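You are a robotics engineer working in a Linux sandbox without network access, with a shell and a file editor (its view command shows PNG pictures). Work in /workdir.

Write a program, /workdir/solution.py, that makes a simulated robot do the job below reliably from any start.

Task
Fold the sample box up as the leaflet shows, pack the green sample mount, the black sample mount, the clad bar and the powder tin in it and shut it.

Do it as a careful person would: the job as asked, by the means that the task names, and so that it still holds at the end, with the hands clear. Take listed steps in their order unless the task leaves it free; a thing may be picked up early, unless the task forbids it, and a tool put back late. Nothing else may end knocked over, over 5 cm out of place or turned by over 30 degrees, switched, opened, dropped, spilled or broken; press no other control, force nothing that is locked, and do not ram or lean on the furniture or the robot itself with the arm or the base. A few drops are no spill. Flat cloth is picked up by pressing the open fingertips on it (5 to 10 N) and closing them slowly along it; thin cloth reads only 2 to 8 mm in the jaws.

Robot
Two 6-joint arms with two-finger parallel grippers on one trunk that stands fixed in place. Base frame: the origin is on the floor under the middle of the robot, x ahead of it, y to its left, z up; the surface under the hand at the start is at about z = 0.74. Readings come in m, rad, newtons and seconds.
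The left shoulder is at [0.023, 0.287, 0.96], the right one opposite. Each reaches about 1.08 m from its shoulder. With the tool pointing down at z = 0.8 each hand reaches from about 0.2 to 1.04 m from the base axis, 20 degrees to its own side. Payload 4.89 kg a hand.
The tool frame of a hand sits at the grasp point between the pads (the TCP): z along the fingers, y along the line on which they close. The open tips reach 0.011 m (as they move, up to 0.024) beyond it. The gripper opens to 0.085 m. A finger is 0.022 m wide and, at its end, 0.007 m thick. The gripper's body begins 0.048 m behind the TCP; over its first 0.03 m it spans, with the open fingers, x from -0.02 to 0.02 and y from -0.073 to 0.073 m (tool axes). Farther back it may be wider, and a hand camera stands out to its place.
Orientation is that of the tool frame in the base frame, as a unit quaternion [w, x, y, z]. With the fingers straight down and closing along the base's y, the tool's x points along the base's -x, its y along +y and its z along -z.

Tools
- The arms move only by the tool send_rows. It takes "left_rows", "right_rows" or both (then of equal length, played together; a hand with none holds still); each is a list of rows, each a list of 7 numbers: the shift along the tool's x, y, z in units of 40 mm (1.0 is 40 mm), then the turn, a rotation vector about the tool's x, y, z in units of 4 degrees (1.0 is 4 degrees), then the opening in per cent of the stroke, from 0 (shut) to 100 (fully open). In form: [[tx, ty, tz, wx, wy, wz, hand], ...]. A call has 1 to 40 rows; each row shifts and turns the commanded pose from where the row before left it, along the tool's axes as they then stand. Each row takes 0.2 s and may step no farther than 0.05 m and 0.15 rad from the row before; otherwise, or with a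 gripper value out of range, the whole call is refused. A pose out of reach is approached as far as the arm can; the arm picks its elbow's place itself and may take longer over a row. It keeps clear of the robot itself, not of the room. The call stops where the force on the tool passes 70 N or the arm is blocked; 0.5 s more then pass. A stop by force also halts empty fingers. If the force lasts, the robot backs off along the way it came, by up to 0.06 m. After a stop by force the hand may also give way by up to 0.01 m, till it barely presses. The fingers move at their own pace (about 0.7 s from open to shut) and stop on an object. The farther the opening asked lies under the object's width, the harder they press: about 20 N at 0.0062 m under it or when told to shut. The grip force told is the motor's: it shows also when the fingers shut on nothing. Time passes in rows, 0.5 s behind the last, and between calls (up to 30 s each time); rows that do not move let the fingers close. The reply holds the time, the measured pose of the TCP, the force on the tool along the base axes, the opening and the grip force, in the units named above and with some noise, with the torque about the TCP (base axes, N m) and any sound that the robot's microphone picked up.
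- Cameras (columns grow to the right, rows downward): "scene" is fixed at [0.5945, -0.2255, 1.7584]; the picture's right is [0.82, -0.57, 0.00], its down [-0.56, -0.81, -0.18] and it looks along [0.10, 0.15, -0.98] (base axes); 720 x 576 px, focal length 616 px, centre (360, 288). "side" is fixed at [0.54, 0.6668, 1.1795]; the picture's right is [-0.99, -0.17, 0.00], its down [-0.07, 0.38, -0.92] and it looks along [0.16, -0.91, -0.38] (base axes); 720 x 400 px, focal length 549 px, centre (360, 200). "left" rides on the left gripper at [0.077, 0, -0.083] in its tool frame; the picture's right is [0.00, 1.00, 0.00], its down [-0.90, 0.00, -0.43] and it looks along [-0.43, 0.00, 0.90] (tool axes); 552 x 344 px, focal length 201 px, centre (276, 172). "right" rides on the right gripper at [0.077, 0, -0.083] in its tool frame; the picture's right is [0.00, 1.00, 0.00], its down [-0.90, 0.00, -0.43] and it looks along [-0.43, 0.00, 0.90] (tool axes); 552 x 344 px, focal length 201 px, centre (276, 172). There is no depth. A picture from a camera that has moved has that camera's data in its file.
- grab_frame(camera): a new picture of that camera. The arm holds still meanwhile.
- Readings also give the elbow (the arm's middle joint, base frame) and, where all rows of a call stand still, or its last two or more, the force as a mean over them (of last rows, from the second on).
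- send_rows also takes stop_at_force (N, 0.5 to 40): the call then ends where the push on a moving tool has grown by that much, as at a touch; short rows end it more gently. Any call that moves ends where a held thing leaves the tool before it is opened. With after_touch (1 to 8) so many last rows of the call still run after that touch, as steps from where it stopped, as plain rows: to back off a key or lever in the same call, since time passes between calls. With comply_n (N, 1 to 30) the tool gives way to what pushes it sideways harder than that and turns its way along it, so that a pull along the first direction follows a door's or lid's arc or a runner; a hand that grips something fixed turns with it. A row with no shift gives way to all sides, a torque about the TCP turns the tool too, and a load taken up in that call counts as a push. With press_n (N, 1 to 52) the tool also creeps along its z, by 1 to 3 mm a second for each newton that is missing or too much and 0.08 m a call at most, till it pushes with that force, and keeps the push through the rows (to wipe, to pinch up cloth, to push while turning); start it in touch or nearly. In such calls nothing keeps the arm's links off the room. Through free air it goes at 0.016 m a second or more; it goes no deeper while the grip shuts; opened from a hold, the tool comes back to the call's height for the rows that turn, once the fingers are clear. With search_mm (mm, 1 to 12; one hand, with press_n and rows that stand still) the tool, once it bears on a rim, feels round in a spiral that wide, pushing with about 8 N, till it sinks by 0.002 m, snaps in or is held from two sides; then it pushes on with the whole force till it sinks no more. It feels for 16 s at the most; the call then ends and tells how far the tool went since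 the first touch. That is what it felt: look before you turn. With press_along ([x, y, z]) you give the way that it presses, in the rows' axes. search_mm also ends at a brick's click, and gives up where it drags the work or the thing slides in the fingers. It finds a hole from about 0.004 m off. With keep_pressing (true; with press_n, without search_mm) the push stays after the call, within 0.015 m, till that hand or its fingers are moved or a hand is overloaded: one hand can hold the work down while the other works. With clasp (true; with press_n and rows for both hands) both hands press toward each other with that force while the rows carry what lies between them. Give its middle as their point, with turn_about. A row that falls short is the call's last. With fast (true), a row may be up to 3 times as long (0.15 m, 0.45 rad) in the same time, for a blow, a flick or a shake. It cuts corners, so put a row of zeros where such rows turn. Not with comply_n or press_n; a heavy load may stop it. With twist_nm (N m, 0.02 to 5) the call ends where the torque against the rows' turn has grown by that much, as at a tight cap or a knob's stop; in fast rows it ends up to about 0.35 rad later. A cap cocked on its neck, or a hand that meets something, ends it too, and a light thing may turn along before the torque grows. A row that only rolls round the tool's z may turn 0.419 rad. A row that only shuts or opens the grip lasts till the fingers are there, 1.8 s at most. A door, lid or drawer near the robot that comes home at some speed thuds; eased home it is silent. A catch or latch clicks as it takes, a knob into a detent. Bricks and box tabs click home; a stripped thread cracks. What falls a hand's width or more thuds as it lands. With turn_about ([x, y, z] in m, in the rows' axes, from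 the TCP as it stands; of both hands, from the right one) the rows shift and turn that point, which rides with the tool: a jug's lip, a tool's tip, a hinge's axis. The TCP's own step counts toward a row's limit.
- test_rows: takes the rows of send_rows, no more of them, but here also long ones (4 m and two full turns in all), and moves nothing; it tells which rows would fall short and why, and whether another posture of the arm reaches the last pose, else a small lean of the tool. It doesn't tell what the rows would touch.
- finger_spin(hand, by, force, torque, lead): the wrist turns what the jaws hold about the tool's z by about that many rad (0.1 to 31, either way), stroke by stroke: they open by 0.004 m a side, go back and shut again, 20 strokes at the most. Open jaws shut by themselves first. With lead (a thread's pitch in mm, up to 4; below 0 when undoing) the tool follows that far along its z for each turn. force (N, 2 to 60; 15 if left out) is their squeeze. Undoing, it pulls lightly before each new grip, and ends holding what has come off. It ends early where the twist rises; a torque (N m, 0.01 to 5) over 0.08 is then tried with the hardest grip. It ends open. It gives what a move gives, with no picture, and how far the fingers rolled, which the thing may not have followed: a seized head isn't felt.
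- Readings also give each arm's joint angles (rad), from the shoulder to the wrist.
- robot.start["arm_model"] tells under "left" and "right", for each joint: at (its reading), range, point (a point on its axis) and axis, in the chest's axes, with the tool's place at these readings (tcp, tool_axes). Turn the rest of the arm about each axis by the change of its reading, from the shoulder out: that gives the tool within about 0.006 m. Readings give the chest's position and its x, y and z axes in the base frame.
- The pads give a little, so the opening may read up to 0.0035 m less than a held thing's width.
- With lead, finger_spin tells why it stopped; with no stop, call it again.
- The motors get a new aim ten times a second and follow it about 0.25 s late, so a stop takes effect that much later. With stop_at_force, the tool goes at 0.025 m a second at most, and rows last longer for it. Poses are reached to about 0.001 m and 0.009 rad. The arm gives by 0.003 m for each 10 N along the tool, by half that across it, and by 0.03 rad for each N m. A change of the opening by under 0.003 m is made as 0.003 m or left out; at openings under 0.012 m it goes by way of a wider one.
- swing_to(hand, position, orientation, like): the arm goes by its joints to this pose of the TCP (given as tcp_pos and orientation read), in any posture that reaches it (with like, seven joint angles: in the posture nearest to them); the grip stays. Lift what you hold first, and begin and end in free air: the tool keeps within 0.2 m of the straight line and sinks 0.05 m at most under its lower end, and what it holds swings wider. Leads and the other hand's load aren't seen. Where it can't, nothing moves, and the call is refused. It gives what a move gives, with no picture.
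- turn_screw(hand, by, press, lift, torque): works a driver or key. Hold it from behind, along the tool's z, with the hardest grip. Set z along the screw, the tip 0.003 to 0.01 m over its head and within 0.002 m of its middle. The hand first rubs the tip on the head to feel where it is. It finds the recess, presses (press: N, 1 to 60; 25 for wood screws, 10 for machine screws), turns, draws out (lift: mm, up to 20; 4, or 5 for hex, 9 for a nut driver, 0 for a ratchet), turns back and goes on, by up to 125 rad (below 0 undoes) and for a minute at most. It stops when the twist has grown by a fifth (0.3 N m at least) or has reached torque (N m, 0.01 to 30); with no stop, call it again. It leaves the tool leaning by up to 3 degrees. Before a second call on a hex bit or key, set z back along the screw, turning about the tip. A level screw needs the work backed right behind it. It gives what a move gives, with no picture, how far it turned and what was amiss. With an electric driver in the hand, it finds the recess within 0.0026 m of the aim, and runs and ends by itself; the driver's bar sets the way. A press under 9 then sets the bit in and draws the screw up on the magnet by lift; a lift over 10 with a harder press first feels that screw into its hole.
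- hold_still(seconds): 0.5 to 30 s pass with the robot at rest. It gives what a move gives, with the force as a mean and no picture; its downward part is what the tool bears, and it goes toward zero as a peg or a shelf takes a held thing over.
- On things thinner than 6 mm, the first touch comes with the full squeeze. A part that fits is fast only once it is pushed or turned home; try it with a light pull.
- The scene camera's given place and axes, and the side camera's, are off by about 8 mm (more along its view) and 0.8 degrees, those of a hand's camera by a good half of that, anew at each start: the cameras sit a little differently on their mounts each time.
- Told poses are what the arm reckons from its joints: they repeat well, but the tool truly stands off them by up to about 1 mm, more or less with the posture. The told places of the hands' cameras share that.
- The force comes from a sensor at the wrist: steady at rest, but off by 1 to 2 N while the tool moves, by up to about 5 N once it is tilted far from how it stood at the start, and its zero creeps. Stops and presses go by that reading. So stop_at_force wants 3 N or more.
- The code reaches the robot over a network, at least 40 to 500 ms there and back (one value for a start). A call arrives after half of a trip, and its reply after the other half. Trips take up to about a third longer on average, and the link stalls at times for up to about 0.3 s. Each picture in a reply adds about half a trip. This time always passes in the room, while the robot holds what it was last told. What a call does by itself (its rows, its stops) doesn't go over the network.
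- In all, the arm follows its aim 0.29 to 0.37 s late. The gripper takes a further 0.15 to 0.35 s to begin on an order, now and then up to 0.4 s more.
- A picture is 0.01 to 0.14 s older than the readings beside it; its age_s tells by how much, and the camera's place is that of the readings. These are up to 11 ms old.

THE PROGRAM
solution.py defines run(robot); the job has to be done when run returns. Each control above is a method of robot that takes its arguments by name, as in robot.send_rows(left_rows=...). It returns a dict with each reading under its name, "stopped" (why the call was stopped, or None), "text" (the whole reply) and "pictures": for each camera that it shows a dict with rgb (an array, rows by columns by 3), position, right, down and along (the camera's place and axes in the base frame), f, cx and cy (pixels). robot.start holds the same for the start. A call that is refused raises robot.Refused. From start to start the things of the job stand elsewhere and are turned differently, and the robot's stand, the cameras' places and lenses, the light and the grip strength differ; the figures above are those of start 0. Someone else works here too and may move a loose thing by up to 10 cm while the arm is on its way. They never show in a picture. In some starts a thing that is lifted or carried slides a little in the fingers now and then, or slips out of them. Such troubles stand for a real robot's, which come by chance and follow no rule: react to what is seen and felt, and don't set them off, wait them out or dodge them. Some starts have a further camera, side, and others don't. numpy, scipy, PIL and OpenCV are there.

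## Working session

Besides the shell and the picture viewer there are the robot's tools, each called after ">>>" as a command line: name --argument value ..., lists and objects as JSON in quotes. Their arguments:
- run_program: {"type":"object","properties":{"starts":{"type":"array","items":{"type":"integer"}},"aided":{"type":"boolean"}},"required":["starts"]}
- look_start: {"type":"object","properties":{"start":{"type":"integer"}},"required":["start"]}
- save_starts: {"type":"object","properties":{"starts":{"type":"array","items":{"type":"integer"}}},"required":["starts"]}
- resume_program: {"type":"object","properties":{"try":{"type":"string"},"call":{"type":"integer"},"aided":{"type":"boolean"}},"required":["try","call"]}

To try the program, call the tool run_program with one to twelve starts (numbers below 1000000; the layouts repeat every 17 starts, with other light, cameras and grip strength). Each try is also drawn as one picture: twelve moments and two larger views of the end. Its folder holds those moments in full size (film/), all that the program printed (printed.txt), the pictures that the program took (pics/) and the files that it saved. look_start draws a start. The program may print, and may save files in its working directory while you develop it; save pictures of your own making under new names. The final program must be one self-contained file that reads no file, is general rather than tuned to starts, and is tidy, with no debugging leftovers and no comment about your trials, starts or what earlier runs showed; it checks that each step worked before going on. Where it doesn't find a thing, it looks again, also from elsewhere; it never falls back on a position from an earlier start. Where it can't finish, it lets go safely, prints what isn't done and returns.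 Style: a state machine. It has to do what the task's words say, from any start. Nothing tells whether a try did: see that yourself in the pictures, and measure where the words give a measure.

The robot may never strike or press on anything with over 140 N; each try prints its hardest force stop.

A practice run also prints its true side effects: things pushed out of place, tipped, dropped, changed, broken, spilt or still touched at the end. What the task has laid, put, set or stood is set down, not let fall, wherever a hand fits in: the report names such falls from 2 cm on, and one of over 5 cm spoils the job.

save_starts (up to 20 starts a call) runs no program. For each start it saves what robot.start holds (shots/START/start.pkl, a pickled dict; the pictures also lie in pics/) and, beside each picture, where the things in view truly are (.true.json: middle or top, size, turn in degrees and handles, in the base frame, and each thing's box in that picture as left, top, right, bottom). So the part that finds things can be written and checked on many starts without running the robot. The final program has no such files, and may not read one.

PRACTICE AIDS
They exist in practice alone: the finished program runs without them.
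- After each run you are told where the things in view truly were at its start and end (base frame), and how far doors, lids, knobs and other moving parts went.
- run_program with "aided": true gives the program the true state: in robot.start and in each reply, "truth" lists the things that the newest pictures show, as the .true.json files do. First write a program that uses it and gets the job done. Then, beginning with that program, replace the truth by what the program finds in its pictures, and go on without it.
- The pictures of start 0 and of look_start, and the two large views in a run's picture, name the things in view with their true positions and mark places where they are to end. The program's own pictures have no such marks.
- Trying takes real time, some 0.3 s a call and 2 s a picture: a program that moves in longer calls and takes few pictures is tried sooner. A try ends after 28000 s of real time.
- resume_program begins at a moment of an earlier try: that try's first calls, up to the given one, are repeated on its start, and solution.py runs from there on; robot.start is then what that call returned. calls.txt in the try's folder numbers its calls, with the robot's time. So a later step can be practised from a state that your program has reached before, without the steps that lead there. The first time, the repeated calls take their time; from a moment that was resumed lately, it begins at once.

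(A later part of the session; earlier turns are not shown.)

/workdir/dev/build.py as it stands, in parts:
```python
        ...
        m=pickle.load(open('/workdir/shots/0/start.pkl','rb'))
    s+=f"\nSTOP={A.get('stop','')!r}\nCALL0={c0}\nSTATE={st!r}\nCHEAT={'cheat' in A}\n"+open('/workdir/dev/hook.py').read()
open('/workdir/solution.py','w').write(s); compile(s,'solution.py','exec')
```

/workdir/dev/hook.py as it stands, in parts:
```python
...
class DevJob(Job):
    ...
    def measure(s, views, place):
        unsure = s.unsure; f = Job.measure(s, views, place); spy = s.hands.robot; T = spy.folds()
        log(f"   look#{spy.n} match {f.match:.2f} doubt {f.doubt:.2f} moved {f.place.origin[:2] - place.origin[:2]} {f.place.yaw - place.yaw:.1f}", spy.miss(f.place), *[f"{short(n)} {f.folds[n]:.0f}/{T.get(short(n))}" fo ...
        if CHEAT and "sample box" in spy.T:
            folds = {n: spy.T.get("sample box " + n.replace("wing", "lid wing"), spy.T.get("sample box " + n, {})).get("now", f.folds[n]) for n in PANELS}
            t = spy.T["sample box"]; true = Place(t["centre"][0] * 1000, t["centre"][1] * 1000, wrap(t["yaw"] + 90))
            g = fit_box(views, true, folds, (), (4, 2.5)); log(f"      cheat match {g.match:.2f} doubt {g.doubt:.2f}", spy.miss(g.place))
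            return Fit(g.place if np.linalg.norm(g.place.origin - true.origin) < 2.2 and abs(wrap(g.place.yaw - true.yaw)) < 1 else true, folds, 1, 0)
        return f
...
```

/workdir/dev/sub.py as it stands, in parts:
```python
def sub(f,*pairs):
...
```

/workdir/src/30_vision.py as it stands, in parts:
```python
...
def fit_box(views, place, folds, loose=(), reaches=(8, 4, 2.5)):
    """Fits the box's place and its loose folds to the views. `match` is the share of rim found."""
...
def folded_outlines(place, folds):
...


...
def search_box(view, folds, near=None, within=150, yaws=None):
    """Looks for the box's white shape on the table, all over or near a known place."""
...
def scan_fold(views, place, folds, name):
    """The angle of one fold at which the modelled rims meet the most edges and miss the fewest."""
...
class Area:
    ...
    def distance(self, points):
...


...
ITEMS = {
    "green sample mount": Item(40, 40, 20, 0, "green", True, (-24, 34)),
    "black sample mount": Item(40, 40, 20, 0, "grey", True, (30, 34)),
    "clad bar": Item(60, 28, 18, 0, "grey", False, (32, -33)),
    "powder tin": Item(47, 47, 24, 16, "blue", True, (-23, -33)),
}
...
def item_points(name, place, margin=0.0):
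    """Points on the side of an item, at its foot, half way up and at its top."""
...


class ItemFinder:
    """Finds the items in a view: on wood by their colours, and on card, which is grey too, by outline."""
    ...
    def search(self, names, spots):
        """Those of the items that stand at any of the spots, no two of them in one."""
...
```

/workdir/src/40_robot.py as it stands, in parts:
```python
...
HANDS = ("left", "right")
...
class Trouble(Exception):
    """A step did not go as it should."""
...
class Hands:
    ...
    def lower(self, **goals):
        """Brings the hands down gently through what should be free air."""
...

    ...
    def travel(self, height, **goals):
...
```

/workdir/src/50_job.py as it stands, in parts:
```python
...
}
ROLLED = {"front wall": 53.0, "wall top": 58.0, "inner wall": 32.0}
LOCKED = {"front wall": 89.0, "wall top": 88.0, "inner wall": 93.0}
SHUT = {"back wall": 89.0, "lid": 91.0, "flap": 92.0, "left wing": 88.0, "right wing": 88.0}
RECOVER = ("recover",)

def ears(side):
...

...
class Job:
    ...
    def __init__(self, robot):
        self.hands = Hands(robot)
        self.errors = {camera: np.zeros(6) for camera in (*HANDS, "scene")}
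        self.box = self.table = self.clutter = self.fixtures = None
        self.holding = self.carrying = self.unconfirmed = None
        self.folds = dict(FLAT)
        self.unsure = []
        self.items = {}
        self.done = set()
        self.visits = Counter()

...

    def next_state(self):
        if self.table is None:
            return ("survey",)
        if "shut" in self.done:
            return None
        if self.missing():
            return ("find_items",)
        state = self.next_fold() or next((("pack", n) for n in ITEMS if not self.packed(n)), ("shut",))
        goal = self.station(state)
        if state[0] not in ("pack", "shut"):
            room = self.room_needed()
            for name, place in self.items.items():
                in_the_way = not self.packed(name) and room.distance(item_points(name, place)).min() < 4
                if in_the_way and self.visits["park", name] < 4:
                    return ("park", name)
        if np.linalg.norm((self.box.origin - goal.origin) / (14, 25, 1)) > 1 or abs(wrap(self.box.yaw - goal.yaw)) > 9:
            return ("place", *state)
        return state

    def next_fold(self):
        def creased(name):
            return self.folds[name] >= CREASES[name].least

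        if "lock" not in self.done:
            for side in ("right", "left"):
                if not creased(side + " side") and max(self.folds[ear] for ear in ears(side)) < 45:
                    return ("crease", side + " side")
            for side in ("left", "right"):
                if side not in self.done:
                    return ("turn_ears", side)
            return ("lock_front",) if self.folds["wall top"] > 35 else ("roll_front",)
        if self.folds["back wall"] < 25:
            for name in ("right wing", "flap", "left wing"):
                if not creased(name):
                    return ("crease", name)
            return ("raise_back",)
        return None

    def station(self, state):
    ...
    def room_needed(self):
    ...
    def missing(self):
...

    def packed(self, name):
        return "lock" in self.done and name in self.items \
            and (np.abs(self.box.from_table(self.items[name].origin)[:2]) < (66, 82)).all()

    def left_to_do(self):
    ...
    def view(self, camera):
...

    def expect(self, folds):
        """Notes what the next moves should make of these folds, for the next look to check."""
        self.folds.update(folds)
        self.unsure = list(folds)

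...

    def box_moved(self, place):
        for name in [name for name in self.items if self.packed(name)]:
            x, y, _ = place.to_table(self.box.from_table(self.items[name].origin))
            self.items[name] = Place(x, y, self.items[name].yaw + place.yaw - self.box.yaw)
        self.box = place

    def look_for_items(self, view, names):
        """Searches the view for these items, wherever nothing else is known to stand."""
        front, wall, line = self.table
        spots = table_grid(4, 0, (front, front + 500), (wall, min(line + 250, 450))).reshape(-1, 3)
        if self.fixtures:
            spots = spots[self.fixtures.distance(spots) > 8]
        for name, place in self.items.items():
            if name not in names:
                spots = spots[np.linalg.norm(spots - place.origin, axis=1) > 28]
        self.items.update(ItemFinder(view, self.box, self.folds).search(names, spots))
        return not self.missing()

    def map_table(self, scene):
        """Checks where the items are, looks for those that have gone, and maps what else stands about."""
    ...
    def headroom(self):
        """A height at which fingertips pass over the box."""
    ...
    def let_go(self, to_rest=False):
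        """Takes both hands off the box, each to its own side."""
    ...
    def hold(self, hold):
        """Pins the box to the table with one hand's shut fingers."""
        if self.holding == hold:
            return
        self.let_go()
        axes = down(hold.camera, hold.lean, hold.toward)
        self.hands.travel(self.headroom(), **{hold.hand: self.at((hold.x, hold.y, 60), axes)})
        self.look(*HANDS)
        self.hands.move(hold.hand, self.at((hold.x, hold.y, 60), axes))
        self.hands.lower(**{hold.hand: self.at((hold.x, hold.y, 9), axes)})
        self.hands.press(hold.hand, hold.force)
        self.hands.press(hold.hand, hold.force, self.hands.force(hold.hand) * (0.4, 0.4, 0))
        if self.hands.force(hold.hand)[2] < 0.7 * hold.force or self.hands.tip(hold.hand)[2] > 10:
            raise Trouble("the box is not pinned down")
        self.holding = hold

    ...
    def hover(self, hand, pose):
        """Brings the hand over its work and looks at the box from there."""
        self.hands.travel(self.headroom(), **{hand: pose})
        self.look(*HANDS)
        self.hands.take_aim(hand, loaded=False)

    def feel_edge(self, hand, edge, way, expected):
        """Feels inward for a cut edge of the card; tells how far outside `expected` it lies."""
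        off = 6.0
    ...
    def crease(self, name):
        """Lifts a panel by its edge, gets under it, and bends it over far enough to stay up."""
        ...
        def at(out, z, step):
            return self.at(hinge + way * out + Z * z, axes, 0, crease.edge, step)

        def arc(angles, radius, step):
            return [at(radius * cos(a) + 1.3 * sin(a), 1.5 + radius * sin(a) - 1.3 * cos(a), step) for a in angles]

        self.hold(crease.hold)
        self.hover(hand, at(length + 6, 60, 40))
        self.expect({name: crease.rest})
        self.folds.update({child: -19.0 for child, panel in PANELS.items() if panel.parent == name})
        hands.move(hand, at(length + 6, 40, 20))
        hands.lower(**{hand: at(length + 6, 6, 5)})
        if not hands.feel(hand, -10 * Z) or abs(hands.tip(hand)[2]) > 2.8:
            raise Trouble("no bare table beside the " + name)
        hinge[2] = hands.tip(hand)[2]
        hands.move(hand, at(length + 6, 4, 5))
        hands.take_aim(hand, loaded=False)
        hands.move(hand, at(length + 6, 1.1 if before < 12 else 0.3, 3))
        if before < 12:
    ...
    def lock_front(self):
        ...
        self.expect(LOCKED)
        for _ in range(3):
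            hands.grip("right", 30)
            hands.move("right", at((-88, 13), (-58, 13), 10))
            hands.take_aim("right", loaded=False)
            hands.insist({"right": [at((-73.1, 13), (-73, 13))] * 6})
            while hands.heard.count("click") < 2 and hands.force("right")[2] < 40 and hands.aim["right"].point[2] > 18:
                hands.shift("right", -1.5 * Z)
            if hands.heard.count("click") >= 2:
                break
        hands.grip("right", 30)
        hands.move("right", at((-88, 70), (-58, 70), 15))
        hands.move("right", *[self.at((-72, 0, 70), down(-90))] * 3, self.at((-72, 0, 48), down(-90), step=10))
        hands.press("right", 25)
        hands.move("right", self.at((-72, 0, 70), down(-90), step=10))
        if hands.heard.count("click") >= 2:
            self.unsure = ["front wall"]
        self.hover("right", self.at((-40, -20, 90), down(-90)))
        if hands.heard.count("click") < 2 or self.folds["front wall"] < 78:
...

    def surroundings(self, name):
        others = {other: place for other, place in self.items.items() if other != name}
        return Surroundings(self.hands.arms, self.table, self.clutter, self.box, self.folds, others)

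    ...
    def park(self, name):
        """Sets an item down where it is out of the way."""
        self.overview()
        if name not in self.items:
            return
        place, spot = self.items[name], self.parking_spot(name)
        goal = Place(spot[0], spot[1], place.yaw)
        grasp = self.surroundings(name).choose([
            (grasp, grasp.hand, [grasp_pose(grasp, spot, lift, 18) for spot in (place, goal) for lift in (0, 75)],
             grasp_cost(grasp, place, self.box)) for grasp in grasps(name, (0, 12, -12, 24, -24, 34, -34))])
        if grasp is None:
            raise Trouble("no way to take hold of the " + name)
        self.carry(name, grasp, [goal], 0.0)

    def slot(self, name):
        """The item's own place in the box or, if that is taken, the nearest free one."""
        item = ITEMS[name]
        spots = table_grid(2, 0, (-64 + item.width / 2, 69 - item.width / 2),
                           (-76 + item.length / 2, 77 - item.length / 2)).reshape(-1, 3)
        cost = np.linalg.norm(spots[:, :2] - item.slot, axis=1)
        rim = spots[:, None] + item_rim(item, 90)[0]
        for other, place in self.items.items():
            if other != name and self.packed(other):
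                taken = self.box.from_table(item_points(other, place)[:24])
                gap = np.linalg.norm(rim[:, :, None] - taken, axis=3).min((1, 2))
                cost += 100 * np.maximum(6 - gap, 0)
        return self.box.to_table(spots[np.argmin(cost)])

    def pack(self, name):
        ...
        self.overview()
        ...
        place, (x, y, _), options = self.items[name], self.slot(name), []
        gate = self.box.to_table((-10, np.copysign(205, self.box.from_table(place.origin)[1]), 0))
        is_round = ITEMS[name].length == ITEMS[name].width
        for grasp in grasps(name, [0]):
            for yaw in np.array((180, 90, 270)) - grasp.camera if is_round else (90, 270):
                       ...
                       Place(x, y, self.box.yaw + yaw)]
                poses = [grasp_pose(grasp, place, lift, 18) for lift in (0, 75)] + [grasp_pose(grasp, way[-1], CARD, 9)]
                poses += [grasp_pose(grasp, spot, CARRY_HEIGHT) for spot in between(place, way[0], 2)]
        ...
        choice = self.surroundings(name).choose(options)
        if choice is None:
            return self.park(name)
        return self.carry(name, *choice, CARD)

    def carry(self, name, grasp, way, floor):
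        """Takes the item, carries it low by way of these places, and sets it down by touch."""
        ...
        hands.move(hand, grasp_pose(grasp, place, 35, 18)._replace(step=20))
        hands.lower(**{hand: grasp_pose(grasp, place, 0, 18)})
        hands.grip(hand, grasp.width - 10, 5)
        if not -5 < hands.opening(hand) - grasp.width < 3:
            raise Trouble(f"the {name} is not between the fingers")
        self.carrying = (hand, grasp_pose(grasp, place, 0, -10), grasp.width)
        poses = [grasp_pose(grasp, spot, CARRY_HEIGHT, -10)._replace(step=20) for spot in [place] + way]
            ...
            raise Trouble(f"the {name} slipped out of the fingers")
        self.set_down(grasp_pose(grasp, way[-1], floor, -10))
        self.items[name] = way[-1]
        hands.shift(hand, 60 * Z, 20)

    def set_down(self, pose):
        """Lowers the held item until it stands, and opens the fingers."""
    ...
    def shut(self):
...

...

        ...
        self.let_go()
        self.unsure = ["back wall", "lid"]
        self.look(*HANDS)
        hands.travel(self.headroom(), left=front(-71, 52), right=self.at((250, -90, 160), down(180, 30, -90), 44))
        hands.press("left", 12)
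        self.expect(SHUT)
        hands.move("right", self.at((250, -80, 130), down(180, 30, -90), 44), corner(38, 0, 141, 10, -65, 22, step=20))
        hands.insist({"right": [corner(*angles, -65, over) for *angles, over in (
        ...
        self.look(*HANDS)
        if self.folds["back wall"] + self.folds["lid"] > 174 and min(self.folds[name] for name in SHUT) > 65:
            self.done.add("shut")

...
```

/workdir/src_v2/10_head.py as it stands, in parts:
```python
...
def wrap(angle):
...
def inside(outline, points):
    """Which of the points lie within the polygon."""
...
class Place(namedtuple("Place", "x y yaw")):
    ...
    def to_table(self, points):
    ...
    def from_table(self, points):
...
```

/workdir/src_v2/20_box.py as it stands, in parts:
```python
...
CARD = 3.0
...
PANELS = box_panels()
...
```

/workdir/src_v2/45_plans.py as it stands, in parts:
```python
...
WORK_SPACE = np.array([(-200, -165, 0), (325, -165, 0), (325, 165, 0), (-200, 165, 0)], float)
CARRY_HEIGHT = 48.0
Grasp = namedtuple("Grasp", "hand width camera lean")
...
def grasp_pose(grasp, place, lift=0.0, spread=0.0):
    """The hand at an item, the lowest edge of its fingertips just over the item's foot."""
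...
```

```bash
cd /workdir && python3 - <<'E'
exec(open('dev/sub.py').read())
s=open('src/50_job.py').read()
a=s.index('    def next_state'); b=s.index('    def next_fold')
s=s[:a]+'''    def next_state(self):
        if self.table is None:
            return ("survey",)
        if "shut" in self.done:
            return None
        if self.missing():
            return ("find_items",)
        state = self.next_fold() or next((("pack", n) for n in ITEMS if not self.packed(n)), ("shut",))
        if any(map(self.in_box, ITEMS)):
            return state
        if state[0] != "pack":
            room = self.room_needed()
            for name, place in self.items.items():
                if room.distance(item_points(name, place)).min() < 4 and self.visits["park", name] < 4:
                    return ("park", name)
        goal = self.station(state)
        off = np.linalg.norm((self.box.origin - goal.origin) / (14, 25, 1))
        return ("place", *state) if off > 1 or abs(wrap(self.box.yaw - goal.yaw)) > 9 else state

'''+s[b:]
a=s.index('    def expect'); b=s.index('    def box_moved')
s=s[:a]+'''    def expect(self, folds, *mishaps):
        """Notes what the next moves should make of these folds, and what else they might."""
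        self.guesses = [folds, *mishaps, {name: self.folds[name] for name in folds}]
        self.folds.update(folds)

    def look(self, *hands):
        """Finds the box near its last place, and measures the folds that may have changed."""
        views = [self.view(camera) for camera in (*hands, "scene")]
        fit = self.measure(views, self.box)
        if fit.match < 0.55:
            fit = max(fit, self.measure(views, self.box_in(views[-1])), key=lambda f: f.match)
        if fit.match < 0.5 or fit.doubt > 1.0:
            raise Trouble("the box is not as expected")
        self.box_moved(fit.place)
        self.folds = fit.folds
        self.guesses = [{name: fit.folds[name] for name in ("back wall", "lid") if fit.folds[name] > 25}]
        return views[-1]

    def box_in(self, scene):
        """Where the scene shows the box, which may have been pushed or moved."""
        place = search_box(scene, self.folds, self.box, 150, self.box.yaw + np.arange(-60, 61, 3))
        return fit_box([scene], place or self.box, self.folds).place

    def measure(self, views, place):
        """The best fit that comes of the guesses; a good one ends the search."""
        fits = []
        for guess in self.guesses:
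            folds = {**self.folds, **guess}
            for name in guess:
                folds[name] = scan_fold(views, place, folds, name)
            fits.append(fit_box(views, place, folds, list(guess)))
            if fits[-1].match > 0.66:
                break
        return max(fits, key=lambda fit: fit.match)

'''+s[b:]
open('src/50_job.py','w').write(s)
sub('src/50_job.py',
'        self.unsure = []\n','        self.guesses = [{}]\n',
'''    def packed(self, name):
        return "lock" in self.done and name in self.items \\
            and (np.abs(self.box.from_table(self.items[name].origin)[:2]) < (66, 82)).all()
''','''    def in_box(self, name):
        return "lock" in self.done and name in self.items \\
            and (np.abs(self.box.from_table(self.items[name].origin)[:2]) < (74, 90)).all()

    def packed(self, name):
        return name in self.done and self.in_box(name)
''',
'for name in [name for name in self.items if self.packed(name)]:','for name in list(filter(self.in_box, ITEMS)):',
'''        self.items.update(ItemFinder(view, self.box, self.folds).search(names, spots))
''','''        found = ItemFinder(view, self.box, self.folds).search(names, spots)
        self.items.update(found)
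        self.done -= set(found)
''',
'''        self.hands.travel(self.headroom(), **{hand: pose})
        self.look(*HANDS)
''','''        self.hands.travel(self.headroom(), **{hand: pose})
        before = self.box
        self.look(*HANDS)
        if np.linalg.norm(self.box.origin - before.origin) > 12 or abs(wrap(self.box.yaw - before.yaw)) > 8:
            raise Trouble("the box has moved")
''',
'''        self.expect({name: crease.rest})
        self.folds.update({child: -19.0 for child, panel in PANELS.items() if panel.parent == name})
''','''        self.expect({name: crease.rest, **{ear: -19.0 for ear in PANELS if PANELS[ear].parent == name}})
''',
'''        if hands.heard.count("click") >= 2:
            self.unsure = ["front wall"]
''','''        if hands.heard.count("click") >= 2:
            self.expect({"front wall": LOCKED["front wall"]})
''',
'''        self.unsure = ["back wall", "lid"]
''','',
'        self.expect(SHUT)\n','        self.expect(SHUT, SPRUNG)\n',
'''RECOVER = (''','''SPRUNG = {"lid": 45.0, "back wall": 52.0, "flap": 92.0, "left wing": 66.0, "right wing": 66.0}
RECOVER = (''',
'''self.folds["lid"] > 174 and min(self.folds[name] for name in SHUT) > 65:''','''self.folds["lid"] > 176 and min(self.folds[name] for name in SHUT) > 45:''',
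'''            if other != name and self.packed(other):''','''            if other != name and self.in_box(other):''',
'''        gate = self.box.to_table((-10, np.copysign(205, self.box.from_table(place.origin)[1]), 0))
''','''        gate = self.box.to_table((-10, np.copysign(205, self.box.from_table(place.origin)[1]), 0))
        gate, foot = (place.origin, CARD) if self.in_box(name) else (gate, 0.0)
''',
'''                poses = [grasp_pose(grasp, place, lift, 18) for lift in (0, 75)] +''','''                poses = [grasp_pose(grasp, place, lift, 18) for lift in (foot, 75)] +''',
'''        if choice is None:
            return self.park(name)
        return self.carry(name, *choice, CARD)
''','''        if self.in_box(name) and (choice is None or self.visits["pack", name] > 4):
            self.done.add(name)
        elif choice is None:
            self.park(name)
        else:
            self.carry(name, *choice)
''',
'self.carry(name, grasp, [goal], 0.0)','self.carry(name, grasp, [goal])',
'def carry(self, name, grasp, way, floor):','def carry(self, name, grasp, way):',
'''        hands.lower(**{hand: grasp_pose(grasp, place, 0, 18)})
''','''        hands.lower(**{hand: grasp_pose(grasp, place, self.ground(place), 18)})
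''',
'''grasp_pose(grasp, place, 0, -10), grasp.width)''','''grasp_pose(grasp, place, self.ground(place), -10), grasp.width)''',
'''        self.set_down(grasp_pose(grasp, way[-1], floor, -10))
        self.items[name] = way[-1]
''','''        self.set_down(grasp_pose(grasp, way[-1], self.ground(way[-1]), -10))
        self.items[name] = way[-1]
        if self.in_box(name):
            self.done.add(name)
''',
'''    def surroundings(self, name):''','''    def ground(self, place):
        """The height at which an item stands there: on the card or on the table."""
        lying = [outline for outline in folded_outlines(self.box, self.folds) if outline[:, 2].max() < 8]
        return CARD * any(inside(outline, place.origin) for outline in lying)

    def surroundings(self, name):''',
'''        self.let_go()
        self.look(*HANDS)
        self.map_table(scene)
''','''        self.let_go()
        if self.visits[RECOVER] > 1:
            free = SHUT if "lock" in self.done else ["left side", "right side", *ears("left"), *ears("right"), *ROLLED]
            self.guesses.append({name: self.folds[name] for name in free})
        self.look(*HANDS)
        self.map_table(scene)
''')
sub('src/45_plans.py','CARRY_HEIGHT = 48.0','CARRY_HEIGHT = 49.0')
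sub('dev/hook.py','''        unsure = s.unsure; f =''','''        unsure = list(s.guesses[0]); f =''')
E
python3 dev/build.py; grep -n "def box_moved" -A8 src/50_job.py; for s in 0 1 4 9 11 13; do grep -h 'match' runs/042_start$s/log.txt | awk '{print $3}' | sort -n | head -5 | tr '\n' ' '; echo; done; grep -h 'look#.*/' runs/042_start{0,4,13}/log.txt | grep -v 'fl .*rw' | sed 's/doubt.*\] *[-0-9.]* //' | tr -s ' ' | tr '\n' ';' | cut -c1-3000
```

```text
170:    def box_moved(self, place):
171-        for name in list(filter(self.in_box, ITEMS)):
172-            x, y, _ = place.to_table(self.box.from_table(self.items[name].origin))
173-            self.items[name] = Place(x, y, self.items[name].yaw + place.yaw - self.box.yaw)
174-        self.box = place
175-
176-    def look_for_items(self, view, names):
177-        """Searches the view for these items, wherever nothing else is known to stand."""
178-        front, wall, line = self.table
0.67 0.70 0.70 0.71 0.71 
0.68 0.69 0.70 0.71 0.71 
0.60 0.61 0.61 0.65 0.68 
0.62 0.73 0.73 0.75 0.76 
0.46 0.48 0.59 0.61 0.61 
0.62 0.63 0.68 0.68 0.69 
 look#75 match 0.84 rs 89/89; look#106 match 0.88 ls 88/88; look#125 match 0.89 ls 88/88 lbe 89/90 lfe 91/91; look#154 match 0.87 rs 88/90 rbe 89/91 rfe 91/90; look#169 match 0.74 fw 53/52 wt 58/57 iw 26/29; look#218 match 0.70 fw 90/89; look#247 match 0.76 rw 66/66; look#268 match 0.75 fl 96/None; look#297 match 0.81 lw 66/66; look#323 match 0.74 bw 44/45; look#427 match 0.75 bw 48/45 l -5/0; look#212 match 0.93 rs 86/89; look#243 match 0.87 ls 88/88; look#262 match 0.79 ls 89/88 lbe 88/90 lfe 93/93; look#291 match 0.82 rs 87/89 rbe 90/91 rfe 90/91; look#306 match 0.79 fw 52/52 wt 59/57 iw 25/28; look#348 match 0.74 fw 90/89; look#377 match 0.85 rw 64/67; look#398 match 0.76 fl 95/None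; look#427 match 0.79 lw 63/65; look#453 match 0.86 bw 45/0; look#511 match 0.85 bw 46/45 l -1/0; look#542 match 0.68 bw 94/45 l 89/92; look#573 match 0.68 bw 94/45 l 88/92; look#603 match 0.68 bw 94/45 l 89/92; look#103 match 0.98 rs 87/89; look#134 match 0.90 ls 87/88; look#153 match 0.91 ls 86/87 lbe 90/92 lfe -11/95; look#167 match 0.91 ls 87/88 lbe 90/92 lfe 95/95; look#196 match 0.90 rs 88/90 rbe 90/91 rfe 90/91; look#211 match 0.81 fw 54/52 wt 57/57 iw 26/28; look#249 match 0.81 fw 90/89; look#278 match 0.80 rw 64/66; look#299 match 0.83 fl 94/None; look#328 match 0.75 lw 65/66; look#354 match 0.80 bw 43/45; look#424 match 0.82 bw 44/45 l -1/-2;
```

```bash
cd /workdir && sed -i 's/"inner wall": 32.0}/"inner wall": 28.0}/' src/50_job.py && python3 dev/build.py
```

```text
(no output)
```

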